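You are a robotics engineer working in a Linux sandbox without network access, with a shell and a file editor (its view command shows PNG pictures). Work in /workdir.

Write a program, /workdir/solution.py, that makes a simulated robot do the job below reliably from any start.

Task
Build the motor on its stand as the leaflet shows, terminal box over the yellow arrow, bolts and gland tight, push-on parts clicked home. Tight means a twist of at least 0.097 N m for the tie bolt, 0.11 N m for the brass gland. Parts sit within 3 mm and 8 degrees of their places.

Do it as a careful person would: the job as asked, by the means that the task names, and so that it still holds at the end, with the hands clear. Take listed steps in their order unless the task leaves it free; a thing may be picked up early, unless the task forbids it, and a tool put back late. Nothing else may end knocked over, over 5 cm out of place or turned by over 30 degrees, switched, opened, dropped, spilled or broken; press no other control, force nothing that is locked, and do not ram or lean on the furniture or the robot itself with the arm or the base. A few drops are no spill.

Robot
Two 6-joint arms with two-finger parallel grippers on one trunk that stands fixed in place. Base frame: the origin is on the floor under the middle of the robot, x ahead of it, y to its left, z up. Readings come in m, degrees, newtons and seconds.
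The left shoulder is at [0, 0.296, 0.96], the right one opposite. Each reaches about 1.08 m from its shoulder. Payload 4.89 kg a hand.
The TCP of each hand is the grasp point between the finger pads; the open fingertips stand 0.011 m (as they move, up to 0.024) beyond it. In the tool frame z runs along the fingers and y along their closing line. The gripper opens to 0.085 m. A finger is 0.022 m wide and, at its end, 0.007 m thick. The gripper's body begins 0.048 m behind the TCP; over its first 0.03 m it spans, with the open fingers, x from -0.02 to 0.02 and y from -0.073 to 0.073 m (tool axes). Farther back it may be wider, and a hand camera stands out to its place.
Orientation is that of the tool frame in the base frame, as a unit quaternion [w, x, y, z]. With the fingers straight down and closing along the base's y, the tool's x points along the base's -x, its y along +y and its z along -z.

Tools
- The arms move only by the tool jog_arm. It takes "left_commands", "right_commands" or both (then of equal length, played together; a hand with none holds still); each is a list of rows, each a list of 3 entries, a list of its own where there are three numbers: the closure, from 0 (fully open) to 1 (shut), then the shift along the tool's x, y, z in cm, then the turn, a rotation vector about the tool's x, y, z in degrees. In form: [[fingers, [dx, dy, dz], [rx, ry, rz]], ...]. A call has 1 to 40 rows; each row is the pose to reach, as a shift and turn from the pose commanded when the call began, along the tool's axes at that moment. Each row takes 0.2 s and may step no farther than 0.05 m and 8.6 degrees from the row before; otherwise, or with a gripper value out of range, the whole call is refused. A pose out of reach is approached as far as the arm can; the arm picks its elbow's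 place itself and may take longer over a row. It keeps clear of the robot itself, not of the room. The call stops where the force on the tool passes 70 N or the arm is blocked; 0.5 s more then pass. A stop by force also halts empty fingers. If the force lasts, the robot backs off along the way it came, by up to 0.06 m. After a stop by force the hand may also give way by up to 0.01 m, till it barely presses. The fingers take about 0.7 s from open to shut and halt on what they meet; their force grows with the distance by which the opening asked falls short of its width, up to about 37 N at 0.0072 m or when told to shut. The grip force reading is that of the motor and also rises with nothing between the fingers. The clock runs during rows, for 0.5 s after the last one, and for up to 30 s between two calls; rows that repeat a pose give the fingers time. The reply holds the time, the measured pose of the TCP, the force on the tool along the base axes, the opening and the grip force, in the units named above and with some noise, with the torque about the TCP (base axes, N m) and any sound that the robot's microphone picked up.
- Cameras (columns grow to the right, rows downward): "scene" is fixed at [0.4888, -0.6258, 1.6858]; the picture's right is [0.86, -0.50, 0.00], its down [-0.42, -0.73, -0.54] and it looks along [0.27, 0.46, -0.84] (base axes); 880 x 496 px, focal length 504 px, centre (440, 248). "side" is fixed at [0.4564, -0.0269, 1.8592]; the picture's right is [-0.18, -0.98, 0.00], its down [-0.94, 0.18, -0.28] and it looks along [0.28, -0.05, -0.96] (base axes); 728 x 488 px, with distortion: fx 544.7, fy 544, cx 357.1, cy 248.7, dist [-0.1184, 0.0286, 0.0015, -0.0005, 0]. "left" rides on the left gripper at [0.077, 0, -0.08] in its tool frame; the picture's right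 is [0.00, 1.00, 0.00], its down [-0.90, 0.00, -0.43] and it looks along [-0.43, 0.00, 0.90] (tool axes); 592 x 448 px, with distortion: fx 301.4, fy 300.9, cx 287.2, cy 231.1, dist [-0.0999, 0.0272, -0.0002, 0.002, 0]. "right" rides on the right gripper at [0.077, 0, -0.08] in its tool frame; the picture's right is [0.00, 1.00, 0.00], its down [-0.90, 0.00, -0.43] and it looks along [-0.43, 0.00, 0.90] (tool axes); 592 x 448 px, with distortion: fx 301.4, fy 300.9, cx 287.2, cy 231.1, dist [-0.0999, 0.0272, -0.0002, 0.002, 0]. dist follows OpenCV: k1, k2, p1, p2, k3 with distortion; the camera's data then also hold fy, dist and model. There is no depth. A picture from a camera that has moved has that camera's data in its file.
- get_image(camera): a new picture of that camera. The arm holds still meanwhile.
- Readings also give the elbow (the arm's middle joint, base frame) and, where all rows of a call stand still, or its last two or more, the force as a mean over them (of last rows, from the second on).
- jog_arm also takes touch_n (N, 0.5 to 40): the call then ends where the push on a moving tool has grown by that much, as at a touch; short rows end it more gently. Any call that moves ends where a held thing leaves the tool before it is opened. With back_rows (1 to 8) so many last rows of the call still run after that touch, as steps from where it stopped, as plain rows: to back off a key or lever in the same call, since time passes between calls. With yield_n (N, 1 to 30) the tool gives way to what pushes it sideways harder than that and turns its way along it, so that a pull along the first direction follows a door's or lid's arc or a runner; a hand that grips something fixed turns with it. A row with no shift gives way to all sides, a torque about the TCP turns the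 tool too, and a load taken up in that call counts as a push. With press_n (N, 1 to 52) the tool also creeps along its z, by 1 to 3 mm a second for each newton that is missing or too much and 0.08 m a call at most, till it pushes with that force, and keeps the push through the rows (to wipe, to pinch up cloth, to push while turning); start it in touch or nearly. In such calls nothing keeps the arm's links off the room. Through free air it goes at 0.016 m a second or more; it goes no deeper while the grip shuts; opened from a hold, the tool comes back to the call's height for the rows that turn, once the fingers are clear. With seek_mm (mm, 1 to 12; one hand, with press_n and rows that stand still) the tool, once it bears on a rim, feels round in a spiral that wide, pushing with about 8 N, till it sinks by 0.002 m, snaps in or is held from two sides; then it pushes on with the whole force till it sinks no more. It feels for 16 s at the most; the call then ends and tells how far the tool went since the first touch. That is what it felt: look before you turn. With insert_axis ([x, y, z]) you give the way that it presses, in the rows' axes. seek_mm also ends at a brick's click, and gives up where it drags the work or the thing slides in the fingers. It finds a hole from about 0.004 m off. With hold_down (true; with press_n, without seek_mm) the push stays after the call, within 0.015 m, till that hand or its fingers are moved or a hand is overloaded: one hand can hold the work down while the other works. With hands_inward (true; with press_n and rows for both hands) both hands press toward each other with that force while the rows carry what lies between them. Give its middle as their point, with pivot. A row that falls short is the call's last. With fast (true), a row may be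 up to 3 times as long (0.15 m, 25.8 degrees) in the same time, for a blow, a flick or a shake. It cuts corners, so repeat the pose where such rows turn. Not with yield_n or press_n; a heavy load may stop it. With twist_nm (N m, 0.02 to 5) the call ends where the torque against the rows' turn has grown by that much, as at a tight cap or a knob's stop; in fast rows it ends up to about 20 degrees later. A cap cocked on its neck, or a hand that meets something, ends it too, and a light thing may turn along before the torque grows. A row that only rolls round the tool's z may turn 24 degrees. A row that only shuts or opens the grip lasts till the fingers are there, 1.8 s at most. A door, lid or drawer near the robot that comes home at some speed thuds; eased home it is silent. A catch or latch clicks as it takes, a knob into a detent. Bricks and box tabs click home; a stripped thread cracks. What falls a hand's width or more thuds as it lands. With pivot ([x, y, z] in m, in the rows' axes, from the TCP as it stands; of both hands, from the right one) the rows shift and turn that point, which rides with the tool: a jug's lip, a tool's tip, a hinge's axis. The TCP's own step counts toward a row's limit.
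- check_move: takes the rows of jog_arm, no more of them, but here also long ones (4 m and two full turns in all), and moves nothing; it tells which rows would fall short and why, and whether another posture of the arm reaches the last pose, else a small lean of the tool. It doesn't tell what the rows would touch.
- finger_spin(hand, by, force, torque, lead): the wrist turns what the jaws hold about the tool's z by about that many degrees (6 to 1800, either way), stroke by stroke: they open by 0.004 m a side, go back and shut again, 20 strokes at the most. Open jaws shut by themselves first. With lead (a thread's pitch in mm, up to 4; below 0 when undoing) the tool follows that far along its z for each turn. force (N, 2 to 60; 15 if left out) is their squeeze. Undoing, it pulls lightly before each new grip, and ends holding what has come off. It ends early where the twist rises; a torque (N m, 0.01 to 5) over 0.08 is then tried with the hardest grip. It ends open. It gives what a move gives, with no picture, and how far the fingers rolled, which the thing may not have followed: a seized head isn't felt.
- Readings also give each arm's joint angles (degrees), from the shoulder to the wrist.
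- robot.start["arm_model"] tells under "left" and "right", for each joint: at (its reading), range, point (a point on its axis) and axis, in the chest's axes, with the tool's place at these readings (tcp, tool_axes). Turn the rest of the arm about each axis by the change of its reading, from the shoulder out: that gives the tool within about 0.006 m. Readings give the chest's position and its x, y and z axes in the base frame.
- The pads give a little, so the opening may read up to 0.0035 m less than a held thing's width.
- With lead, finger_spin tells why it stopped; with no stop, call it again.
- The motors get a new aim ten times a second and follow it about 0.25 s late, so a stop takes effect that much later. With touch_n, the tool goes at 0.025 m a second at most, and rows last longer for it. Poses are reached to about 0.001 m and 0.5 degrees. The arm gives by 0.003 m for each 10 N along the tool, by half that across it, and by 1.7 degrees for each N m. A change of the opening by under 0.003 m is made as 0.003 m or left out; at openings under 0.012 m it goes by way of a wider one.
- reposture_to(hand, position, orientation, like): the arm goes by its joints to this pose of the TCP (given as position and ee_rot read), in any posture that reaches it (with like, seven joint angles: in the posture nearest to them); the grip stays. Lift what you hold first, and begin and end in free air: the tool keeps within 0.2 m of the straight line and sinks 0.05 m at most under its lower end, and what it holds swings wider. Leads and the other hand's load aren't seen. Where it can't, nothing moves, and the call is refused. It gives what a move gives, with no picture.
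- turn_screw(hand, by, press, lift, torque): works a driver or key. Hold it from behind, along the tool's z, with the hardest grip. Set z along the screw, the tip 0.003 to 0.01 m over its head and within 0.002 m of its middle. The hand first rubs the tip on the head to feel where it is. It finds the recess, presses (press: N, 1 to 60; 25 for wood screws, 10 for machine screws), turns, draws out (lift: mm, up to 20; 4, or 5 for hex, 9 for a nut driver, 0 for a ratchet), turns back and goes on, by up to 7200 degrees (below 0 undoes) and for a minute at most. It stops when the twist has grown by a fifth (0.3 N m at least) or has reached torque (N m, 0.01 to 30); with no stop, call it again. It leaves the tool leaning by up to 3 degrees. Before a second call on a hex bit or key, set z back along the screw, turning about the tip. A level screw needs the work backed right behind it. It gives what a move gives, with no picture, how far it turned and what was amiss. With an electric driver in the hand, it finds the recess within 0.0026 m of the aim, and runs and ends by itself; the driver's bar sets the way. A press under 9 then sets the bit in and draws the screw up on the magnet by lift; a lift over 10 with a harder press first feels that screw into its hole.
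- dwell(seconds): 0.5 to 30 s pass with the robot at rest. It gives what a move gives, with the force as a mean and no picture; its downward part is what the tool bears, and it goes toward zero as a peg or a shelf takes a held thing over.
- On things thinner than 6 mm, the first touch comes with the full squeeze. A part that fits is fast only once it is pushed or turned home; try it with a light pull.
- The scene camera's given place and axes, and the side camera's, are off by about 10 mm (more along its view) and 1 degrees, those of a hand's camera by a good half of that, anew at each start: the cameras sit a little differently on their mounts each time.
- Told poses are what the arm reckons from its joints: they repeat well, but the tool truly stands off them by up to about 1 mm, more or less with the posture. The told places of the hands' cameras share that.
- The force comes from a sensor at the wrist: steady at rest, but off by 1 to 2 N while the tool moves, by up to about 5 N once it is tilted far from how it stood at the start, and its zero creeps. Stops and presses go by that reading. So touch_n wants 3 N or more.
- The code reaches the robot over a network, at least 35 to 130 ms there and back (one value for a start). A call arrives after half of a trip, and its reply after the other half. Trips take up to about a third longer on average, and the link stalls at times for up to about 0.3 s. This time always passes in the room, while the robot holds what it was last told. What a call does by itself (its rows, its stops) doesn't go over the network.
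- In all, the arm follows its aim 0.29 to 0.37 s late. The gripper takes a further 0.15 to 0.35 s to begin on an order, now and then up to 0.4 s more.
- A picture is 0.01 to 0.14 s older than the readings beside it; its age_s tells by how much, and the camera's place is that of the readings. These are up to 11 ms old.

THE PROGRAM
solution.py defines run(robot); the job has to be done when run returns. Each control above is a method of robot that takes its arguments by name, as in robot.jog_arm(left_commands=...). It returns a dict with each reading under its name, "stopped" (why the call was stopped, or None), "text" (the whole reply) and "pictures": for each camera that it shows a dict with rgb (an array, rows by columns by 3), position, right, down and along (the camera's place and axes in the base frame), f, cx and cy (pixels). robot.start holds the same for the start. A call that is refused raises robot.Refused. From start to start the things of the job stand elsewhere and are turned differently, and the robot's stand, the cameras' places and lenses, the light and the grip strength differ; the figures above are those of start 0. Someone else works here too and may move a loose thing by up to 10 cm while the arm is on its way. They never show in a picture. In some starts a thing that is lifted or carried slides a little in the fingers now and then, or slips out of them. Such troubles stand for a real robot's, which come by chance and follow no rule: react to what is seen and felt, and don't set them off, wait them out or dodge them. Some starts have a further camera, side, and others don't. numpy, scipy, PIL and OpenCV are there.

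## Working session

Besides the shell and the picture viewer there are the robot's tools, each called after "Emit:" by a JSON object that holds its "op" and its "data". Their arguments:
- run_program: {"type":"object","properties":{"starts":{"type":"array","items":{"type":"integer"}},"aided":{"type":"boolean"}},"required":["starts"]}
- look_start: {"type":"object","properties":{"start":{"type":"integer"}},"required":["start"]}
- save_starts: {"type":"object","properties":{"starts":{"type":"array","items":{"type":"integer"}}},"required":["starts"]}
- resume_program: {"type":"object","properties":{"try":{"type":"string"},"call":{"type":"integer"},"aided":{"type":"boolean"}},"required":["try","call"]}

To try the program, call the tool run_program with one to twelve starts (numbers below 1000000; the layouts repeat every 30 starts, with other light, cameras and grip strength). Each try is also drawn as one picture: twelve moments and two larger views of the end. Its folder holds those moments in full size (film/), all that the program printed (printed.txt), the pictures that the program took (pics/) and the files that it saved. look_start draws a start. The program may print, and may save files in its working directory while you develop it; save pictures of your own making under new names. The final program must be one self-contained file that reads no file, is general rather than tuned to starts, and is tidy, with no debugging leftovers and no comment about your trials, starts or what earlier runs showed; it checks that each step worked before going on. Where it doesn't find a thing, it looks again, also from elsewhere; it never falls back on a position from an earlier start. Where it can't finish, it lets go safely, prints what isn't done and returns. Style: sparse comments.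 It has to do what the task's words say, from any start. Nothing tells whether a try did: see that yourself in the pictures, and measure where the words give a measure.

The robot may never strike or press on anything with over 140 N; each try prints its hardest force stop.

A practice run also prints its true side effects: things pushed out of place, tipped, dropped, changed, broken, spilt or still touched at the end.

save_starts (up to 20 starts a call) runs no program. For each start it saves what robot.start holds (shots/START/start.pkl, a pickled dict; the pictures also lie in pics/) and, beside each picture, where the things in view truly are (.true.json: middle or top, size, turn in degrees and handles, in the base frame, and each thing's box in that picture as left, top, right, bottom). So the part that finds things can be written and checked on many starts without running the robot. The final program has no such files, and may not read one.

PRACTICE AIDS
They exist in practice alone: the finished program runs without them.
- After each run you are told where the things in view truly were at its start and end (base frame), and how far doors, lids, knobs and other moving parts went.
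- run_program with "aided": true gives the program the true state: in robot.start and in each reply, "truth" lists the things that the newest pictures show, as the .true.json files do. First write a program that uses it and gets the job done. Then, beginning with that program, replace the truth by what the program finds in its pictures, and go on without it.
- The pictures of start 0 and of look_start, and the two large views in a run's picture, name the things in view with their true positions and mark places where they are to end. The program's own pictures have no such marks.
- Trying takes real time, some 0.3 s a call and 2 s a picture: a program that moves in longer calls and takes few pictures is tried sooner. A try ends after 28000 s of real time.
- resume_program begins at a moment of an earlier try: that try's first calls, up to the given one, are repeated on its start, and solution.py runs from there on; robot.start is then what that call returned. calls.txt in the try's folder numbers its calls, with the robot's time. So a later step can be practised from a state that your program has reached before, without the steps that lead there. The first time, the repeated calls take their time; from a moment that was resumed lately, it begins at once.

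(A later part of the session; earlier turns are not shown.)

```bash
cd /workdir; cat src/40_hand.py; cat dev/log.py; cat dev/survey.py; cat lg.sh
```

```text
# ---------------------------------------------------------------- one arm

OPENINGS = (0, 0.0087, 0.0173, 0.0304, 0.0344, 0.0424, 0.0644, 0.0851)
CLOSURES = (1, 0.9, 0.8, 0.65, 0.6, 0.5, 0.25, 0)
WIDE = OPENINGS[-1]
DOWN = np.diag([-1.0, 1, -1])
STEP, SWING = 0.04, 7.0
ROLL_LIMIT = 168
HEADROOM = 14 * MM


def eased(count):
    """Shares of the way for each row of a move that starts and ends gently."""
    speeds = np.r_[0.3, 0.7, np.ones(max(count - 2, 0)), 0.7, 0.3]
    return np.cumsum(speeds) / speeds.sum()


def route(poses, step=STEP):
    """Rows along a line of poses."""
    lengths = np.cumsum([0] + [max(d / step, a / SWING, 1e-6) for d, a in map(apart, poses[:-1], poses[1:])])
    places = np.interp(eased(int(np.ceil(lengths[-1]))) * lengths[-1], lengths, np.arange(len(poses)))
    return [between(poses[i], poses[i + 1], place - i) for place in places for i in [min(int(place), len(poses) - 2)]]


def leg(a, b, step=STEP, least=0.0):
    return route([a, b], step) if apart(a, b)[0] >= least else []


class Hand:
    def __init__(self, robot, name):
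        self.robot, self.name, self.reading = robot, name, robot.start
        self.side = 1 if name == 'left' else -1
        self.closure, self.mount, self.colours = 0.0, MOUNT, None
        self.load, self.grip, self.width, self.clicked = None, None, 0.0, False
        model = robot.start['arm_model'][name]
        points, across = np.array(model['point']), unit(model['axis'][1])
        tcp, along = np.array(model['tcp']), unit(model['tool_axes'][2])
        self.length = (tcp - points[5]) @ along
        wrist = tcp - self.length * along
        self.upper, self.fore, self.link = (norm(np.cross(a - b, across)) for a, b in (
            (points[3], points[1]), (points[4], points[3]), (wrist, points[4])))
        self.offset = (wrist - points[0]) @ across
        self.shoulder = points[0] @ np.array(robot.start['chest axes']) + robot.start['chest position']

    def read(self, key):
        return np.array(self.reading[f'{self.name}_{key}'], float)

    @property
    def pose(self):
        return frame(self.read('position'), Rotation.from_quat(np.roll(self.read('ee_rot'), -1)).as_matrix())

    @property
    def opening(self):
        return min(max(float(self.read('opening')), 0.0), WIDE)

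    def posture(self, poses):
        """For tool poses: the reach to spare, the wrist's roll, and points on the wrist's and forearm's axes."""
        along, wrist = poses[..., :3, 2], poses[..., :3, 3] - self.length * poses[..., :3, 2]
        way = wrist - self.shoulder
        bearing = np.arctan2(way[..., 1], way[..., 0]) - np.arcsin(np.clip(self.offset / norm(way[..., :2]), -1, 1))
        across = np.stack([-np.sin(bearing), np.cos(bearing), 0 * bearing], -1)
        out = unit(np.cross(along, across))
        joint = wrist - self.link * out
        end = joint - self.offset * across
        span = norm(end - self.shoulder)
        roll = np.degrees(np.arctan2((poses[..., :3, 1] * out).sum(-1), -(poses[..., :3, 0] * out).sum(-1)))
        back = unit(self.shoulder - end)
        bend = np.arccos(np.clip((self.fore ** 2 + span ** 2 - self.upper ** 2) / (2 * self.fore * span), -1, 1))[..., None]
        forearm = np.cos(bend) * back + np.sin(bend) * np.cross(across, back)
        limbs = np.stack([wrist, joint, (joint + end) / 2, end, end + 0.1 * forearm, end + 0.2 * forearm], -2)
        return self.upper + self.fore - span, roll, limbs

    def strain(self, tools, relief, rise):
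        """For each tool pose, the cost of the arm's posture there and that much higher up."""
        raised = tools.copy()
        raised[:, 2, 3] += rise
        slack, roll, limbs = self.posture(tools)
        slack = np.minimum(slack, self.posture(raised)[0])
        fine = (slack > 6 * MM) & (np.abs(roll) < ROLL_LIMIT - 8) & (relief.depth(limbs, True) < -0.065)
        return np.where(fine, 3 * np.exp(-np.abs(slack) / (15 * MM)) + (roll / 150) ** 2, np.inf)

    @property
    def foot(self):
        return (self.pose @ self.grip)[2, 3]

    def command(self, control, **arguments):
        try:
            self.reading = getattr(self.robot, control)(**arguments)
        except self.robot.Refused as refusal:
            raise Trouble(f'the {self.name} arm refused: {refusal}') from refusal
        self.clicked |= any(word in self.reading['text'].partition('heard:')[2] for word in ('snap', 'click'))
        if self.load and ('left the tool' in (self.reading['stopped'] or '') or self.opening < self.width / 2):
            thing = self.give_up_load()
            thing.lost = True
            raise Trouble(f'the {thing.name} slipped out of the fingers')

    def give_up_load(self):
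        thing, self.load = self.load, None
        thing.pose = self.pose @ self.grip
        return thing

    def jog(self, poses, opening=None, **options):
        """Runs through the poses, a row each. Returns why the arm stopped, if it did."""
        if opening is not None:
            self.closure = float(np.interp(opening, OPENINGS, CLOSURES))
        poses = list(poses)
        while poses:
            back, rows = inverse(self.pose), []
            while poses and len(rows) < 40:
                step = back @ poses[0]
                spin = np.degrees(rotvec(step[:3, :3]))
                if rows and norm(spin) > 120:
                    break
                rows.append([self.closure, (100 * step[:3, 3]).tolist(), spin.tolist()])
                poses.pop(0)
            self.command('jog_arm', **{f'{self.name}_commands': rows}, **options)
            if self.reading['stopped']:
                return self.reading['stopped']
        return None

    def press(self, force, rows=6, **options):
        """Pushes straight down with that force."""
        self.jog([self.pose] * rows, press_n=force, insert_axis=(-self.pose[2, :3]).tolist(), **options)

    def spin(self, turns, pitch, torque):
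        """Screws in what is between the fingers. Returns whether the torque was reached."""
        self.command('finger_spin', hand=self.name, by=360 * turns, torque=torque, lead=pitch)
        self.closure = float(np.interp(self.opening, OPENINGS, CLOSURES))
        return 'rose to the torque' in self.reading['text']

    def set_fingers(self, opening):
        self.jog([self.pose], opening)
        self.jog([self.pose] * 2)

    def rise(self, by):
        goal = self.within_reach(shifted(self.pose, by * Z))
        self.jog(leg(self.pose, goal, 12 * MM) + [goal])

    def feel(self, goal, force, step=1.2 * MM):
        """Creeps to the goal. Returns whether it touched something first."""
        return bool(self.jog(leg(self.pose, goal, step) + [goal], touch_n=force))

    def look(self):
        return View(self.robot.get_image(camera=self.name)['pictures'][self.name], self)

    def within_reach(self, pose):
        """The pose, drawn toward the shoulder as far as need be."""
        for _ in range(4):
            lack = max(5 * MM - self.posture(pose)[0], 0)
            pose = shifted(pose, 1.1 * lack * unit((self.shoulder - pose[:3, 3]) * (1, 1, 0)))
        return pose

    def arc(self, a, b):
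        """Poses from a to b that turn about the vertical the way the wrist can."""
        shortest = wrapped(heading(b[:3, 1]) - heading(a[:3, 1]))
        for swing in (shortest, shortest - np.copysign(360, shortest)):
            level, shares = frame(b[:3, 3], turn(Z, -swing) @ b[:3, :3]), np.linspace(0, 1, 61)
            poses = np.array([between(a, level, share) for share in shares])
            for pose, share in zip(poses, shares):
                pose[:3, :3] = turn(Z, share * swing) @ pose[:3, :3]
            if np.abs(np.diff(self.posture(poses)[1])).max() < 90:
                break
        return poses

    def travel(self, goal, relief, opening=None, land=True):
        """Goes up, across and down to the goal, clear of the relief with all that the hand holds.
        Without land, it stays as high over the goal as it must to keep clear."""
        points = np.vstack([part[::3] for width in (self.opening, opening or self.opening) for part in hand_points(round(width / MM))])
        if self.load:
            points = np.vstack([points, carry(self.grip, self.load.shape.points)])
        start = self.pose
        way = self.arc(start, goal)
        for _ in range(2):
            need = np.array([pose[2, 3] + max(relief.depth(carry(pose, points)) + HEADROOM, 0) for pose in way])
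            way[:, 2, 3] = np.minimum(np.maximum.accumulate(need), np.maximum.accumulate(need[::-1])[::-1])
            way[:, 2, 3] = (way[:, 2, 3] - 4 * MM * np.abs(np.subtract.outer(*[np.arange(len(way))] * 2))).max(1)
            way = np.array([self.within_reach(pose) for pose in way])
        goal = goal if land else way[-1]
        if self.jog(leg(start, way[0], least=2 * MM)) or self.jog(route(way) + leg(way[-1], goal, least=2 * MM) + [goal], opening):
            raise Trouble(f'the {self.name} arm was stopped on its way: {self.reading["stopped"]}')

    def settle(self, goal, tolerance=0.4 * MM):
        """Comes to a goal close by, always from the same side, since the joints stick a little."""
        away = 4 * MM * Z + 2 * MM * unit(np.cross(Z, goal[:3, 3] - self.shoulder))
        for _ in range(4):
            self.jog(leg(self.pose, shifted(goal, away), 10 * MM) + [shifted(goal, share * away) for share in (1, 0.6, 0.2, 0, 0)])
            distance, degrees = apart(self.pose, goal)
            if distance + degrees * MM < 1.5 * tolerance:
                break


# ---- development aids
import pickle, os, time, sys
np.set_printoptions(precision=1, suppress=True, linewidth=200)
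KINDS={'motor flange':'flange','stator frame':'stator','rear shield':'shield','small rotor':'rotor','sealed bearing':'bearing','preload washer':'washer','shaft seal':'seal','motor capacitor':'capacitor','terminal block':'block','tie bolt':'bolt','brass gland':'gland','terminal box lid':'lid'}
class Spy:
    def __init__(self, robot, calls=0):
        global SPY; SPY = self
        self.__dict__.update(robot=robot, calls=calls, truth=[], log=open('log.txt', 'w', buffering=1), start=robot.start, Refused=robot.Refused)
    def __getattr__(self, name):
        f = getattr(self.robot, name)
        def call(**k):
            r = f(**k)
            self.calls += 1
            if r.get('truth') is not None: self.truth = r['truth']
            if name == 'get_image':
                print(self.calls, 'image', k['camera'], file=self.log)
            else:
                h = k.get('hand') or ('right' if 'right_commands' in k else 'left')
                opts = {a: (np.round(b, 2).tolist() if isinstance(b, list) else b) for a, b in k.items() if 'commands' not in a}
                rows = k.get(h + '_commands')
                extra = [l for l in r['text'].split('\n') if not l.startswith(('t:', 'left_', 'right_', 'chest', 'truth', 'stopped')) and 'joints allow' not in l]
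                print(self.calls, f"{r['t']:.0f}s", name, h[0], len(rows) if rows else '', opts or '', 'p', np.array(r[h + '_position']) * 1000, 'F', np.array(r[h + '_force']),
                      f"o {r[h + '_opening'] * 1000:.1f} g {r[h + '_grip_force']:.0f}", (r['stopped'] or '').replace('the force on the tool changed by as much as was asked; the commanded pose now lies on the row\'s line, as far along as the tool got', 'touch').replace('stopped in ', ''), ' | '.join(extra)[:400], file=self.log)
            return r
        return call
    def note(self, *a): print('   #', *a, file=self.log)
def centre(kind, pose):
    return carry(pose, np.array([-0.019, -0.022, 0.04]) if kind == 'stator' else SHAPES[kind].middle)
def versus(spy, kind, pose):
    T = [t for t in spy.truth if KINDS.get(t['name']) == kind]
    if not T: return 'no truth'
    c = centre(kind, pose); t = min(T, key=lambda t: norm(t['centre'] - c))
    return f"est-true {(c - t['centre']) / MM} tilt {angle(pose[:3, 2], Z):.1f}/{t['tilt']} yaw {heading(pose[:3, 0]):.1f}/{t['yaw']} true {np.array(t['centre']) * 1000} {np.array(t['foot_top_z']) * 1000 - 725}"
def save(spy, bench):
    def plain(v):
        if isinstance(v, Thing): return ('thing', v.name)
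        if isinstance(v, Hand): return ('hand', v.name)
        return v
    d = {'calls': spy.calls, 'bench': {k: v for k, v in bench.__dict__.items() if k not in ('hands', 'things')},
         'hands': [{k: plain(v) if k != 'reading' else {a: c for a, c in v.items() if a not in ('pictures', 'truth')} for k, v in h.__dict__.items() if k not in ('robot', 'colours') and not callable(v)} for h in bench.hands],
         'things': {n: {k: plain(v) for k, v in t.__dict__.items() if k != 'shape'} for n, t in bench.things.items()}}
    big = {k: d['bench'].pop(k) for k in list(d['bench']) if isinstance(d['bench'][k], np.ndarray) and d['bench'][k].size > 1000}
    if 'big' not in spy.__dict__:
        spy.big = os.path.abspath('big.npz'); np.savez_compressed(spy.big, **big, **{h.name: h.colours for h in bench.hands})
    d['big'] = spy.big
    pickle.dump(d, open(f'state{spy.calls}.pkl', 'wb'))
    spy.note('saved', spy.calls)
def load(robot, path, cls=None):
    d = pickle.load(open(path, 'rb')); spy = Spy(robot, d['calls']) if robot else None; big = dict(np.load(d['big']))
    if spy: spy.big = d['big']
    bench = object.__new__(cls or Bench); bench.__dict__.update(d['bench']); bench.things = {}; bench.hands = []
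    for n, t in d['things'].items():
        bench.things[n] = o = object.__new__(Thing); o.__dict__.update(t); o.shape = SHAPES[o.kind]
    for h in d['hands']:
        o = object.__new__(Hand); o.__dict__.update(h); o.robot = spy; o.colours = big.pop(o.name); bench.hands.append(o)
    for o in bench.hands + list(bench.things.values()):
        for k, v in o.__dict__.items():
            if isinstance(v, tuple) and len(v) == 2 and isinstance(v[0], str) and v[0] == 'thing': o.__dict__[k] = bench.things[v[1]]
    bench.__dict__.update(big)
    return spy, bench
SPY = None
def note(*a):
    if SPY is None: return
    a = list(a)
    if len(a) > 2 and isinstance(a[1], Thing) and a[2] is not None:
        a = [a[0], a[1].name, *a[3:], versus(SPY, a[1].kind, a[2])]
    SPY.note(*[round(float(v), 2) if isinstance(v, (float, np.floating)) else v.name if isinstance(v, Thing) else v for v in a])


import pickle, os, time
def run(robot):
    out = {'start': {k: v for k, v in robot.start.items() if k != 'pictures'}, 'views': []}
    hands = [Hand(robot, n) for n in ('left', 'right')]
    def travel(hand, goal):
        a = hand.pose
        r = hand.jog(list(hand.arc(a, goal)) + [goal])
        if r or apart(hand.pose, goal)[0] > 0.003: print(hand.name, r, apart(hand.pose, goal))
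    def park(hand): travel(hand, frame((0.45, 0.62 * hand.side, 1.03), DOWN))
    park(hands[1])
    for hand in hands:
        for x, y, yaw, pitch in ((0.8, 0.54, -70, 0), (0.78, 0.4, 0, 0), (0.76, 0.12, -10, 0), (0.8, 0.02, 70, 0), (0.9, 0.12, 135, 12), (0.93, 0.4, 160, 15)):
            travel(hand, frame((x, y * hand.side, 1.03), turn(Y, -pitch) @ turn(Z, yaw * hand.side) @ DOWN))
            r = robot.get_image(camera=hand.name)
            out['views'].append((hand.name, r['pictures'][hand.name], {k: v for k, v in hand.reading.items() if k != 'pictures'}, r.get('truth')))
        if hand.name == 'left': park(hand)
    pickle.dump(out, open('survey.pkl', 'wb'))
#!/bin/bash
# brief log of the newest run of a start
grep -E '#|\{|row|sound|click|finger_spin|dwell' $(ls -d /workdir/runs/*_start$1 | tail -1)/log.txt | sed -E 's/  +/ /g; s/jog_arm //; s/, .insert_axis.: \[[^]]*\]//' | cut -c1-${2:-260}
```

```bash
cd /workdir; cat src/50_find.py
```

```text
# ---------------------------------------------------------------- finding things

BENCH = 0.725
CELL = 2 * MM
CORNER = np.array([0.4, -0.8])
GRID = np.stack(np.meshgrid(np.arange(0.4, 1.3, CELL), np.arange(-0.8, 0.9, CELL), indexing='ij'), -1)
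HIDDEN = 255


def cell_of(points, size=CELL, cells=GRID.shape[:2]):
    index = np.rint((points[..., :2] - CORNER) / size).astype(int)
    return np.clip(index[..., 0], 0, cells[0] - 1), np.clip(index[..., 1], 0, cells[1] - 1)


def disc(radius):
    return cv2.getStructuringElement(cv2.MORPH_ELLIPSE, (2 * round(radius) + 1,) * 2)


def colour_table(views):
    """Log-likelihood of each paint for each colour code of one camera; its last column is that of the best paint."""
    rgb = np.vstack([view.rgb[::4, ::4].reshape(-1, 3) for view in views]).astype(float)
    bench = np.median(rgb[(rgb[:, 1] > 1.07 * rgb[:, 0]) & (rgb[:, 1] > 1.02 * rgb[:, 2])], 0) + 8

    def tones(rgb):
        red, green, blue = np.log((rgb + 8) / bench).T
        return np.c_[(red + green + blue) / 3, red - green, blue - green]

    seen, columns = tones(np.indices((64, 64, 64)).reshape(3, -1).T * 4 + 1.5), []
    for light, red, blue, *spread in PAINTS.values():
        shown = np.minimum(np.exp(np.array([[red, 0, blue]]) + light - (red + blue) / 3) * bench - 8, 255)
        columns.append(-4 * np.log1p((((seen - tones(shown)) / spread) ** 2).sum(1) / 5) - np.log(spread).sum())
    mirrored = np.max([columns[PAINT_NAMES.index(name)] for name in ('white', 'grey', 'dark', 'bench')], 0)
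    columns[PAINT_NAMES.index('steel')] = np.maximum(columns[PAINT_NAMES.index('steel')], mirrored - 1)
    return np.array(columns + [np.max(columns, 0)], np.float32).T.copy()


def colour_codes(rgb):
    return (rgb // 4) @ np.array([4096, 64, 1])


def draw_ground(view, things, bench_outline=None):
    """Notes in the view how unlike bare ground each pixel is (0 to 1; below 0 where a known thing hides the ground)."""
    ground = np.full(view.rgb.shape[:2], 0 if bench_outline is None else HIDDEN, np.uint8)
    eye, ahead = view.pose[:3, 3], view.pose[:3, 2]

    def fill(points, value):
        points = points[(points - eye) @ ahead > 0.01]
        if len(points) > 2:
            cv2.fillConvexPoly(ground, cv2.convexHull(np.rint(view.project(points)).astype(np.int32)), value)

    if bench_outline is not None:
        pixels = np.dstack(np.meshgrid(*(np.arange(0, size, 4) + 1.5 for size in ground.shape[::-1]))).reshape(-1, 2)
        on = bench_outline[cell_of(view.on_level(pixels, BENCH))].reshape(-(-ground.shape[0] // 4), -1)
        ground[cv2.resize(on.astype(np.uint8), ground.shape[::-1], interpolation=cv2.INTER_NEAREST) > 0] = 0
    solids = [(carry(pose, solid.hull), solid.paint) for shape, pose in things for solid in shape.solids]
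    for hull, paint in sorted(solids, key=lambda solid: solid[0][:, 2].max()):
        fill(hull, PAINT_NAMES.index(paint) if paint in ('grey', 'iron') else HIDDEN)
    for solid in view.fingers:
        fill(carry(view.tool @ SIDEWAYS, solid.hull), HIDDEN)
    known = (ground != HIDDEN) & (cv2.dilate(ground, disc(1)) == cv2.erode(ground, disc(1)))
    table, codes = view.hand.colours, colour_codes(view.rgb)
    texture = cv2.GaussianBlur(np.sqrt(view.tensor[..., 0] + view.tensor[..., 2]) * known, (0, 0), 1.5)
    odd = np.maximum((table[codes, -1] - table[codes, ground * known]) / 2.5, texture / 4 - 1)
    for paint in np.unique(ground[known & (ground > 0)]):
        light = np.log(view.rgb[ground == paint].mean(1) + 8)
        light -= np.median(light)
        odd[ground == paint] = np.max([odd[ground == paint], light / 0.12 - 1, -light / 0.3 - 1.5], 0)
    view.odd = np.where(known, np.clip(odd, 0, 1), -1).astype(np.float32)


def evidence(view, points, paints):
    """How much better those paints explain the picture at these points than the known ground does, and where that is seen."""
    pixels, table = view.project(points), view.hand.colours
    odd, codes = view.sample(view.odd, pixels, cv2.INTER_NEAREST), colour_codes(view.sample(view.rgb, pixels))
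    seen = view.inside(pixels) & (odd >= 0)
    return np.clip((table[codes, paints] - table[codes, -1] + 2.5 * odd) / 2, -1, 1) * seen, seen


def survey_level(views, z, paint, stride=2):
    """Mean evidence for a paint over the level z."""
    points = np.dstack([GRID[::stride, ::stride], np.full(GRID[::stride, ::stride].shape[:2], z)])
    total, count = np.zeros((2, *points.shape[:2]), np.float32)
    for view in views:
        near = norm(points[..., :2] - view.pose[:2, 3]) < 1.4 * (view.pose[2, 3] - BENCH)
        gain, seen = evidence(view, points[near], paint)
        total[near] += gain
        count[near] += seen
    return total / (count + 0.5)


def bench_map(views):
    """The bench top's outline, and what stands at its back: the leaflet and bins."""
    green, count = np.zeros((2, *GRID.shape[:2]), np.float32)
    points = np.dstack([GRID, np.full(GRID.shape[:2], BENCH)])
    for view in views:
        draw_ground(view, [])
        near = norm(GRID - view.pose[:2, 3]) < 0.65
        pixels = view.project(points[near])
        seen = view.inside(pixels) & (view.sample(view.odd, pixels, cv2.INTER_NEAREST) >= 0)
        fits = view.hand.colours[colour_codes(view.sample(view.rgb, pixels))]
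        green[near] += seen & (fits[:, 0] == fits[:, -1])
        count[near] += seen
    bare = cv2.morphologyEx((green > 0.3 * count).astype(np.uint8), cv2.MORPH_OPEN, disc(3))
    _, labels, stats, _ = cv2.connectedComponentsWithStats(bare)
    top = labels == 1 + np.argmax(stats[1:, cv2.CC_STAT_AREA])
    outline = cv2.fillConvexPoly(np.zeros_like(bare), cv2.convexHull(cv2.findNonZero(top.astype(np.uint8))), 1)
    covered = (outline & ~top).astype(np.uint8)
    covered[GRID[..., 0] > 1.2] |= 1 - outline[GRID[..., 0] > 1.2]
    _, labels = cv2.connectedComponents(cv2.morphologyEx(covered, cv2.MORPH_OPEN, disc(25)))
    backdrop = np.isin(labels, labels[(GRID[..., 0] > 1.2) & (labels > 0)]).astype(np.uint8)
    return outline > 0, cv2.dilate(backdrop, disc(11)) & covered > 0


def best_views(views, point, count):
    """The views that show the point nearest and most from above."""
    showing = [view for view in views if view.sees(point[None])[0] and view.inside(view.project(point), 8)]
    return sorted(showing, key=lambda view: norm((view.pose[:3, 3] - point) * (1.5, 1.5, 1)))[:count]


def colour_scores(shape, pose, shifts, views, limit=70):
    """Mean evidence over the shape's visible surface, for each shift of the pose."""
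    total = np.zeros(len(shifts))
    for view in views:
        eye = carry(inverse(pose), view.pose[:3, 3])
        facing = (unit(eye - shape.points) * shape.normals).sum(1)
        chosen = np.flatnonzero(facing > 0.15)
        chosen = chosen[::len(chosen) // limit + 1]
        chosen = chosen[~shape.hides(eye, shape.points[chosen])]
        gain, _ = evidence(view, carry(pose, shape.points[chosen]) + shifts[:, None], shape.paints[chosen])
        total += gain @ facing[chosen] / (facing[chosen].sum() + 1e-9)
    return total / max(len(views), 1)


def clearance(shape, pose, support):
    """How far the shape is above the support; below 0 if it is sunk into it."""
    points = carry(pose, shape.points)
    least = np.min([support[cell_of(points + offset)] for offset in 3 * MM * np.array([X, -X, Y, -Y])], 0)
    return (points[:, 2] - least).min()


def lowered(shape, pose, support):
    return shifted(pose, -clearance(shape, pose, support) * Z)


def resting(shape, rotation, place, support):
    """The pose with its middle over the place."""
    return lowered(shape, frame((*(place[:2] - (rotation @ shape.middle)[:2]), BENCH), rotation), support)


def leans(kind, place, support):
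    """Level and, if the place is by the edge of a plate, tipped over that edge."""
    ring = np.array([polar(0.8 * SHAPES[kind].reach, a) for a in range(0, 360, 15)])
    heights = support[cell_of(place + ring)]
    if kind in LEVEL or np.ptp(heights) == 0:
        return [UP]
    return [UP, turn(np.cross(unit(np.r_[(heights - heights.mean()) @ ring, 0]), Z), 17)]


def rotations(kind):
    period = PERIODS.get(kind, 0)
    for rest in RESTS.get(kind, (UP,)):
        turns = (period if kind != 'gland' else 0) if abs(rest[2, 2]) > 0.9 else 360
        yield from (turn(Z, a) @ rest for a in range(0, max(turns, 1), 15))


def centre_of(kind, pose):
    return carry(pose, CORES[kind].hull.mean(0))


def likely_places(kind, views, allowed):
    """Peaks of the paint of the part's most telling solid, at its height in each way that the part may lie."""
    shape, core, places, chosen = SHAPES[kind], CORES[kind], [], []
    radius, bore = np.median(np.ptp(core.hull, axis=0)) / 2, getattr(core, 'bore', 0) * (kind == 'stator')
    half = int(1.5 * radius / (2 * CELL)) + 2
    rho = norm(np.indices((2 * half + 1,) * 2).T - half) * 2 * CELL
    inner, outer = (rho <= radius) & (rho >= bore), rho > radius + 2 * CELL
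    heights = {round((core.hull @ rest[2]).max() - (shape.points @ rest[2]).min(), 2) for rest in RESTS.get(kind, (UP,))}
    for height in heights:
        level = survey_level(views, BENCH + height, PAINT_NAMES.index(core.paint))
        level = cv2.filter2D(level, -1, inner / inner.sum()) - 0.6 * cv2.filter2D(np.maximum(level, 0), -1, outer / outer.sum())
        level[~allowed[::2, ::2]] = -9
        peaks = np.argwhere((level == cv2.dilate(level, disc(min(radius / (2 * CELL), 10)))) & (level > -0.5))
        places += [(level[i, j], GRID[2 * i, 2 * j]) for i, j in peaks]
    for _, place in sorted(places, key=first, reverse=True)[:60]:
        if all(norm(place - other) > 10 * MM for other in chosen):
            chosen.append(place)
    return chosen


def judged(shape, pose, views, spread, others, axes=UP):
    """Fits the pose. Returns its rating by edges and colours, the pose, and how much of its edges is seen."""
    pose, met, length = fit(shape, pose, views, spread, others, axes=axes)
    return met + 0.4 * colour_scores(shape, pose, np.zeros((1, 3)), views, 300)[0], pose, length


def likeliest(trials):
    """Of fits to the same views, the one that explains the most."""
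    usual = np.mean([length for _, _, length in trials]) + 1
    return max(trials, key=lambda trial: (trial[0] - 0.75) * (1 + trial[2] / usual))[:2]


def screw_contrast(pose, views):
    """Above 0 where the pictures show the block's screws on its top, below 0 where they show that face plain."""
    screws, gaps = (np.array([(x, y, 34) for x in xs for y in (-5, 5)]) * MM for xs in ((-10, 0, 10), (-5, 5)))
    total = 0
    for view in views:
        way = view.pose[:3, 3] - carry(pose, screws.mean(0))
        area = unit(way) @ pose[:3, 2] / norm(way) ** 2
        if area > 2 and view.sees(carry(pose, screws)).mean() > 0.6:
            tones = [np.log(view.sample(view.rgb, view.project(carry(pose, spots))) + 8.0).mean(0) for spots in (screws, gaps)]
            total += area * np.clip((tones[0] - tones[1]) @ (-1, 1, 0) / 0.04 - 1, -1, 1)
    return total


def screws_on_top(pose, views, others):
    """The block fits its outline in four ways; this is the one that agrees with its screws."""
    shape = SHAPES['block']
    ways = [swung(pose, pose[:3, 1], a, carry(pose, shape.middle)) for a in QUARTERS]
    ways = [fit(shape, way, views[:4], (1, 1, 1, 2, 2, 2), others, False)[0] for way in ways]
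    return max(ways, key=lambda way: screw_contrast(way, views) - (way[2, 2] < -0.7))


def explain(kind, guesses, views, others, support, slide):
    """The best fit from the guesses (likeliest first) and from its quarter turns, with its rating."""
    shape, free = SHAPES[kind], np.array((slide, slide, 5, 14, 14, 15))
    usual = free * (1, 1, 0, 0, 0, 1) if kind in LEVEL else free

    def trial(pose, spread, doubt=0.0):
        rating, pose, length = judged(shape, pose, views[:4], spread, others)
        return rating - doubt - np.interp(clearance(shape, pose, support) / MM, (-20, -3, 3, 12), (0.5, 0, 0, 0.1)), pose, length

    trials = [trial(pose, usual) for pose in guesses[:3]]
    if max(trials, key=first)[0] < 0.45:
        return 0, None
    trials += [trial(pose, usual) for pose in guesses[3:9]]
    pose = likeliest(trials)[1]
    if kind in LEVEL:
        trials.append(trial(pose, free / 2, 0.08))
    else:
        turns = [swung(pose, axis, a, centre_of(kind, pose)) for axis in pose[:3, :3].T for a in QUARTERS[1:]]
        trials += [trial(lowered(shape, way, support), free, 0.03) for way in turns]
    pose = likeliest(trials)[1]
    rating, pose = likeliest(trials + [trial(pose, share * usual) for share in (0.3, 0.6, 1.2)])
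    return rating, screws_on_top(pose, views, others) if kind == 'block' else pose


def tidied(kind, pose, support):
    """The pose set level and down on the support, where it nearly is."""
    up, facet = pose[2, :3], {60: 60, 180: 90}.get(PERIODS.get(kind), 1e-6)
    flat = np.sign(up[2]) * Z if abs(up[2]) > 0.7 else np.r_[polar(1, heading(up) - wrapped(heading(up) - 90, facet)), 0]
    if angle(up, flat) < 4.5:
        pose = swung(pose, np.cross(pose[:3, :3] @ flat, Z), angle(up, flat), centre_of(kind, pose))
    return lowered(SHAPES[kind], pose, support) if abs(clearance(SHAPES[kind], pose, support)) < 3.5 * MM else pose


def find(kind, views, others, allowed, support):
    """The best pose of that kind of thing in the views, with its rating."""
    shape, best = SHAPES[kind], (0, None)
    steps = np.linspace(-1, 1, 7) * max(0.25 * shape.reach, 9 * MM)
    shifts = np.array([(x, y, 0) for x in steps for y in steps])
    for place in likely_places(kind, views, allowed)[:14]:
        near, guesses, kept = best_views(views, np.r_[place, BENCH + 0.02], 8), [], []
        for lean, rotation in itertools.product(leans(kind, place, support), rotations(kind)) if near else ():
            middle = place + (rotation @ (shape.middle - CORES[kind].hull.mean(0)))[:2]
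            pose = resting(shape, lean @ rotation, middle, support)
            scores = colour_scores(shape, pose, shifts, near[:4])
            guesses.append((scores.max(), shifted(pose, shifts[scores.argmax()])))
        for score, pose in sorted(guesses, key=first, reverse=True):
            if score > -0.2 and all(apart(pose, other)[1] > 16 for other in kept):
                kept.append(pose)
        if kept:
            best = max(best, explain(kind, kept, near, others, support, max(steps[1] - steps[0], 6 * MM) / MM), key=first)
        if best[0] > 0.8:
            break
    return best


def held_pose(kind, view, others):
    """The pose of the part between the fingers, with its rating. It may have slid, or swung about the closing line."""
    (shape, pose), view.held = view.held[0], []
    draw_ground(view, [])
    closing, pads = view.tool[:3, 1], carry(view.tool, (tip_depth(view.opening) - 5 * MM) * Z)
    across = unit(np.cross(closing, Z))
    axes = np.c_[across, closing, np.cross(across, closing)]

    def trial(pose, spread, doubt):
        rating, pose, length = judged(shape, pose, [view], spread, others, axes)
        return rating - doubt, pose, length

    trials = [trial(pose, (1.5, 0.5, 1, 1, 2, 1), 0), trial(shifted(pose, -4 * MM * Z), (4, 0.5, 8, 1.5, 7, 2), 0.06)]
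    trials += [trial(swung(shifted(pose, -3 * MM * Z), closing, a, pads), (6, 0.5, 7, 1, 12, 2), 0.15)
               for a in (-80, -60, -40, -20, 20, 40, 60, 80)]
    if kind == 'gland':
        trials.append(trial(swung(pose, closing, 180, centre_of(kind, pose)), (2, 0.5, 2, 1, 3, 1), 0.05))
    note('held', *[f'{t[0]:.2f}' for t in trials])
    rating, pose = likeliest(trials)
    view.held = [(shape, pose)]
    return rating, pose


def pose_on_axis(kind, pose, height, views, others):
    """The best fit of a part at that pose, or stuck up to that much above it, with its rating."""
    shape, yaw = SHAPES[kind], 30 if PERIODS.get(kind) == 60 else 2 * (kind in PERIODS)
    for view in views:
        draw_ground(view, [])
    trials = [judged(shape, pose, views, (1.5, 1.5, 2, 1.5, 1.5, yaw), others)]
    for rise in np.arange(-4 * MM, height + 8 * MM, 8 * MM):
        rating, stuck, length = judged(shape, shifted(pose, rise * Z), views, (4, 4, 5, 12, 12, yaw), others)
        trials.append((rating - 0.08, stuck, length))
    note('axis', *[f'{t[0]:.2f}' for t in trials])
    return likeliest(trials)
```

```bash
cd /workdir; cat src/60_plan.py src/70_cell.py
```

```text
# ---------------------------------------------------------------- room for the hand

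FINE = 1 * MM
MARGINS = (1, 3, 6, 10)
TIP_COSTS, BODY_COSTS = (np.inf, 4, 1.2, 0.3), (np.inf, 30, 3, 0.6)
STEEPEST = 53


class Thing:
    def __init__(self, name, pose, lost=False):
        self.name, self.kind, self.pose, self.lost = name, name.split()[-1], pose, lost
        self.shape, self.seen_by, self.loose = SHAPES[self.kind], None, name not in ('tray', 'stand')

    @property
    def middle(self):
        return carry(self.pose, self.shape.middle)


class Relief:
    """The height of all that stands on the bench, widened by each of the margins."""

    def __init__(self, ground, things):
        heights = ground.copy()
        for shape, pose in things:
            points = carry(pose, shape.dense).astype(np.float32)
            np.maximum.at(heights, cell_of(points, FINE, heights.shape), points[:, 2])
        self.bare, self.levels = heights, []
        for margin, grow in zip(MARGINS, np.diff(MARGINS, prepend=0)):
            heights = cv2.dilate(heights, disc(grow))
            self.levels.append(heights + (0.6 + 0.25 * margin) * MM)
        self.coarse = cv2.dilate(heights[::10, ::10], disc(1))
        self.far = cv2.dilate(self.coarse, disc(5))

    def crowding(self, tools, opening):
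        """For each tool pose, a cost that grows as the hand comes nearer to anything."""
        total, tools = np.zeros(len(tools)), tools.astype(np.float32)
        for points, costs in zip(hand_points(round(opening / MM)), (TIP_COSTS, BODY_COSTS)):
            world = points @ tools[:, :3, :3].transpose(0, 2, 1) + tools[:, None, :3, 3]
            owner, index = np.nonzero(world[..., 2] < self.coarse[cell_of(world, 10 * FINE, self.coarse.shape)] + 4 * MM)
            world, cost = world[owner, index], np.zeros(len(tools))
            for level, value in zip(self.levels[::-1], costs[::-1]):
                hit = world[:, 2] < level[cell_of(world, FINE, level.shape)]
                owner, world = owner[hit], world[hit]
                cost[owner] = value
            total += cost
        return total

    def depth(self, points, wide=False):
        """How far the lowest of the points lies under the heights round it."""
        level = self.far if wide else self.coarse
        return (level[cell_of(points, 10 * FINE, level.shape)] - points[..., 2]).max(-1)


# ---------------------------------------------------------------- grasps

def handles(kind):
    """Places for the pads (mm): point, closing line, width, how far the fingertips pass the point, cost."""
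    def across(width, *spots, lines=(90,), cost=0):
        return [((0, 0, z), (*polar(1, a), 0), width, bite, cost + extra) for z, bite, extra in spots for a in lines]

    def endwise(height):
        return [((0, 0, height / 2), (0, 0, sign), height, 5, 1) for sign in (-1, 1)]

    return {
        'flange': across(42, (15, 4, 0), (16, 2.5, 2), lines=range(0, 90, 15)),
        'bearing': across(32, (7, 4, 0), (7.5, 2.5, 1)),
        'stator': [((*polar(radius, a), 57), (*polar(sign, a), 0), width, bite, cost) for sign in (-1, 1)
                   for a, radius, width, bite, cost in ((270, 36.8, 33.5, 6, 0), (225, 31.6, 23.7, 11, 2), (315, 31.6, 23.7, 5, 4))],
        'rotor': across(10, (150, 12, 0)) + across(44, (80, 10, 2), (86, 6, 3)),
        'washer': across(30, (2.5, 2.5, 0), (2.5, 0.8, 2)),
        'shield': across(42, (20, 5, 0), (21, 3, 2), lines=range(0, 90, 15)),
        'bolt': across(13, (92, 6, 0), (94, 3, 2), lines=(30,)) + across(15, (92, 4, 8), lines=(0,)),
        'capacitor': across(30, (46, 8, 0), (50, 4, 1), (30, 8, 1)),
        'block': across(22, (29, 3, 1), (24, 5, 0), (17, 6, 0)) + endwise(34)
        + across(32, (29, 3, 1), (24, 5, 0), (17, 6, 0), lines=(0,), cost=0.3),
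        'gland': across(20, (15, 4, 0), (17, 2, 1), lines=(30,)) + across(23, (15, 4, 2), (17, 2, 3), lines=(0,)),
        'lid': across(36, (19, 2, 2), (16, 3, 1), (11, 5, 0)) + endwise(22)
        + [((0, y, z), X, 44, bite, cost + abs(y) / 8) for y in (-9, 0, 9) for z, bite, cost in ((19, 2, 2), (16, 3, 1), (11, 5, 0))],
        'seal': across(22, (5, 3.5, 0), (5.5, 2, 1)),
        'fan': across(24, (21, 5, 0), (23, 3, 1)),
        'collar': across(18.6, (5, 3.5, 0), (5.5, 2, 1)),
        'cowl': across(33.2, (80, 6, 0), (82, 4, 1)),
    }[kind]


GAPS = ((8 * MM, 0), (4 * MM, 1.5), (2 * MM, 5))


@functools.cache
def grasps(kind):
    """Tool poses in the part's frame, with the width, the gap to leave on each side and a cost for each."""
    shape, rows = SHAPES[kind], []
    leans = (8, 15, 22, 30, 37) + (() if kind in LEVEL else (45, 52, 60, 75, 90, 105, 120, 135, 150, 165))
    for point, line, width, bite, cost in handles(kind):
        for lean in (0, 180) + leans + tuple(-a for a in leans):
            along = turn(line, lean) @ (X if abs(line[2]) else -Z)
            tip = np.array(point) * MM + bite * MM * along
            tool = frame(tip - tip_depth(width * MM) * along, np.c_[np.cross(line, along), line, along])
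            for gap, extra in GAPS:
                near = [shape.distance(carry(tool, points)).min()
                        for opening in (width + 2, width + 2 * gap / MM) for points in hand_points(round(opening))]
                if min(near[::2]) > 0.4 * MM and min(near[1::2]) > 4 * MM:
                    rows.append((tool, width * MM, gap, cost + extra))
    return [np.array(column) for column in zip(*rows)]


def alike(kind, pose):
    """The poses that cannot be told from this one."""
    period = PERIODS.get(kind, 0)
    if not period and abs(pose[2, 2]) < 0.99:
        pose = pose @ frame(rotation=turn(Z, heading(pose[2, :2])))
    return np.array([pose @ frame(rotation=turn(Z, a)) for a in range(0, 360, period or 15)])


class Stop:
    """A pose of a part, with the cheapest way for each hand to hold it there by each grasp.
    With a guide, the part goes into or over that thing for the last `depth` of its way down."""

    def __init__(self, kind, pose, relief, hands, cost=0, guide=None, depth=0, holds=None):
        self.cost, self.guide, self.depth, self.poses = cost, guide, depth, alike(kind, pose)
        self.holds, self.widths, self.gaps, extra = holds or grasps(kind)
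        tools = self.poses[:, None] @ self.holds
        lean, tilt = angle(tools[..., :3, 2], -Z), np.abs(90 - angle(tools[..., :3, 1], Z))
        own = np.where((lean < STEEPEST) & (tilt < 35), (lean / 16) ** 2 + (tilt / 10) ** 2 + extra, np.inf)
        if kind == 'rotor' and pose[2, 2] < 0.9:
            own[:, self.widths < 0.02] = np.inf  # a lying rotor would swing down from a grip on its shaft
        body = carry(pose, SHAPES[kind].points)
        rise = max(relief.depth(body), 0) + 20 * MM
        costs, possible = np.full((len(hands), *own.shape), np.inf), np.isfinite(own)
        for hand, strain in zip(hands, costs):
            strain[possible] = hand.strain(tools[possible], relief, rise)
        possible = np.isfinite(costs.min(0))
        for width, gap in set(zip(self.widths, self.gaps)):
            chosen = possible & (self.widths == width) & (self.gaps == gap)
            own[chosen] += np.maximum(*(relief.crowding(tools[chosen], opening) for opening in (width, width + 2 * gap)))
        costs += own
        # Grasps that differ in the gap alone are the same hold, so each takes the best gap of its kin.
        kin = np.unique(self.holds.round(6), axis=0, return_inverse=True)[1].ravel()
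        self.choices = [[min((costs[h, k, g], k, g) for g in np.flatnonzero(kin == hold) for k in [costs[h, :, g].argmin()])
                         for hold in range(kin.max() + 1)] for h in range(len(hands))]
        self.costs = np.array(self.choices)[..., 0]

    def way(self, hand, hold):
        """The part's pose, the tool's pose, the width and the gap."""
        _, k, g = self.choices[hand][hold]
        return self.poses[k], self.poses[k] @ self.holds[g], self.widths[g], self.gaps[g]


def first_move(start, goals, rests):
    """The cheapest chain of carries from start to one of the goals: its cost, and its first hand, hold and stop."""
    stops = goals + rests
    onward = np.array([stop.cost if stop in goals else np.inf for stop in stops])
    costs, extra = np.array([stop.costs for stop in stops]), np.array([stop.cost for stop in stops])
    for _ in range(3):
        cheapest = (costs + onward[:, None, None]).min(0)
        onward = np.minimum(onward, (costs + cheapest).min((1, 2)) + extra)
    total = costs + onward[:, None, None] + start.costs
    index, hand, hold = np.unravel_index(total.argmin(), total.shape)
    return total.min(), hand, hold, stops[index]


# ---------------------------------------------------------------- what is where on the bench

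# Each hand's viewpoints (x, y, yaw, pitch): a first round, and a second one for what the first has missed.
ROUNDS = (((0.8, 0.54, -70, 0), (0.78, 0.4, 0, 0), (0.76, 0.12, -10, 0), (0.8, 0.02, 70, 0), (0.9, 0.12, 135, 12), (0.93, 0.4, 160, 15)),
          ((0.88, 0.58, 60, 8), (0.9, 0.28, 0, 10), (0.86, 0, -30, 10), (0.62, 0, -20, 0), (0.62, 0.26, 20, 0), (0.64, 0.55, 0, 0)))
FREE_STANDING = ('flange', 'cowl', 'stator', 'shield', 'fan', 'block', 'lid', 'gland', 'capacitor', 'rotor')
BOLTS = ('first bolt', 'second bolt', 'third bolt', 'fourth bolt')
SURE = 0.65


class Bench:
    def __init__(self, robot):
        self.hands = [Hand(robot, name) for name in ('left', 'right')]
        self.things = {}
        self.ground = np.full(2 * np.array(GRID.shape[:2]), BENCH + 0.19, np.float32)
        self.support = np.full(GRID.shape[:2], BENCH)
        self.outline = None

    def known(self, *without):
        left_out = (*without, *(hand.load for hand in self.hands))
        return [thing for thing in self.things.values() if thing not in left_out and not thing.lost]

    def scenery(self, *without):
        return [(thing.shape, thing.pose) for thing in self.known(*without)]

    def relief(self, *without):
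        return Relief(self.ground, self.scenery(*without))

    def park(self, hand):
        aside = frame((0.45, 0.62 * hand.side, 1.03), DOWN)
        if apart(hand.pose, aside)[0] > 0.02:
            hand.travel(aside, self.relief())

    def travel(self, hand, goal, opening=None, land=True):
        """Moves one hand, with the other one out of the way."""
        self.park(self.hands[hand is self.hands[0]])
        hand.travel(goal, self.relief(), opening, land)

    def look_at(self, hand, point, rotation, height, offset, opening=None):
        """A picture of the point from that height, with the camera that far ahead of it along the tool's x."""
        eye = point + height * Z + offset * unit(np.cross(rotation[:, 1], -Z))
        self.travel(hand, hand.within_reach(frame(eye - rotation @ hand.mount[:3, 3], rotation)), opening, land=False)
        return hand.look()

    def overview(self, viewpoints):
        views = []
        for hand in self.hands:
            for x, y, yaw, pitch in viewpoints:
                goal = frame((x, y * hand.side, 1.03), turn(Y, -pitch) @ turn(Z, yaw * hand.side) @ DOWN)
                self.travel(hand, goal, WIDE, land=False)
                views.append(hand.look())
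        return views

    def survey(self):
        views = self.overview(ROUNDS[0])
        for hand in self.hands:
            own = [view for view in views if view.hand is hand]
            calibrate(hand, own)
            hand.colours = colour_table(own)
        outline, backdrop = bench_map(views)
        self.outline = outline & ~backdrop
        for name in ('tray', 'stand'):
            self.things[name] = thing = Thing(name, np.eye(4), lost=True)
            if not self.search(thing, views, self.outline):
                views += self.overview(ROUNDS[1])
                if not self.search(thing, views, self.outline):
                    raise Trouble(f'the {name} is not to be found')
            inside = carry(inverse(thing.pose), np.dstack([GRID, self.support + 5 * MM]))
            self.support[thing.shape.solids[0].distance(inside) < 0] = BENCH + 10 * MM
        tray = self.things['tray'].pose
        for name, at in PEGS.items():
            self.things[name] = Thing(name, tray @ frame(np.r_[at, 22] * MM))
        for name, at in zip(BOLTS, RACK):
            self.things[name] = Thing(name, tray @ frame(np.r_[at, 10] * MM))
        for name in FREE_STANDING:
            self.things[name] = Thing(name, self.things['stand'].pose, lost=True)
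        if not self.search_lost(views, self.outline):
            self.search_lost(views + self.overview(ROUNDS[1]), self.outline)
        slope = cv2.distanceTransform(backdrop.astype(np.uint8), cv2.DIST_L2, 3) * CELL * 2
        self.ground = (BENCH + backdrop * np.minimum(0.05 + slope, 0.29)).astype(np.float32).repeat(2, 0).repeat(2, 1)

    def search(self, thing, views, allowed):
        others = self.scenery(thing)
        for view in views:
            draw_ground(view, others, self.outline)
        rating, pose = find(thing.kind, views, others, allowed, self.support)
        note('search', thing, pose, rating, views=views)
        if rating > SURE:
            thing.pose, thing.lost, thing.seen_by = tidied(thing.kind, pose, self.support), False, None
        return not thing.lost

    def search_lost(self, views, allowed):
        return all([self.search(thing, views, allowed) for thing in self.things.values() if thing.lost])

    def confirm(self, thing, views):
        """Fits a loose thing near where it was. Returns whether it is still there."""
        others = self.scenery(thing)
        for view in views:
            draw_ground(view, others, self.outline)
        rating, pose = explain(thing.kind, [thing.pose], views, others, self.support, 5)
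        note('confirm', thing, pose, rating, views=views)
        thing.lost = rating < SURE
        if not thing.lost:
            # Heights are known better than they are seen.
            drop = (centre_of(thing.kind, pose) - centre_of(thing.kind, thing.pose))[2]
            thing.pose = tidied(thing.kind, shifted(pose, -drop * Z * (abs(drop) < 2 * MM)), self.support)
        return not thing.lost

    def inspect(self, thing, hand, tool, opening):
        """Looks at a loose thing from near by, before that hand takes it."""
        point = np.r_[thing.middle[:2], max(tool[2, 3], thing.middle[2] + 0.02)]
        views = [self.look_at(hand, point, tool[:3, :3], height, offset, opening) for height, offset in ((0.19, 0), (0.15, 0.08))]
        while self.confirm(thing, views):
            if thing.kind != 'block' or screw_contrast(thing.pose, views) > 0 or thing.pose[2, 2] < -0.7 or len(views) > 4:
                thing.seen_by = hand.name
                return
            views.append(self.look_at(hand, point, turn(Z, heading(thing.pose[:3, 2]) + 180) @ DOWN, 0.15, 0.11))

    def recover(self, thing):
        """Finds a thing that has fallen or was moved: round its last place, and then all over the bench."""
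        place = np.r_[thing.middle[:2], BENCH]
        hand = min(self.hands, key=lambda hand: norm(hand.shoulder - place))
        views = [self.look_at(hand, place, turn(Y, -pitch) @ turn(Z, yaw) @ DOWN, 0.33, 0.06, WIDE)
                 for yaw, pitch in ((-120, 10), (0, 0), (120, 10))]
        for other in self.known():
            if other.loose and norm(other.middle[:2] - place[:2]) < 0.1:
                self.confirm(other, views)
        self.search_lost(views, self.outline & (norm(GRID - place[:2]) < 0.2))
        for viewpoints in ROUNDS:
            if any(other.lost for other in self.things.values()):
                views += self.overview(viewpoints)
                self.search_lost(views, self.outline)
        if thing.lost:
            raise Trouble(f'the {thing.name} is not to be found')
```

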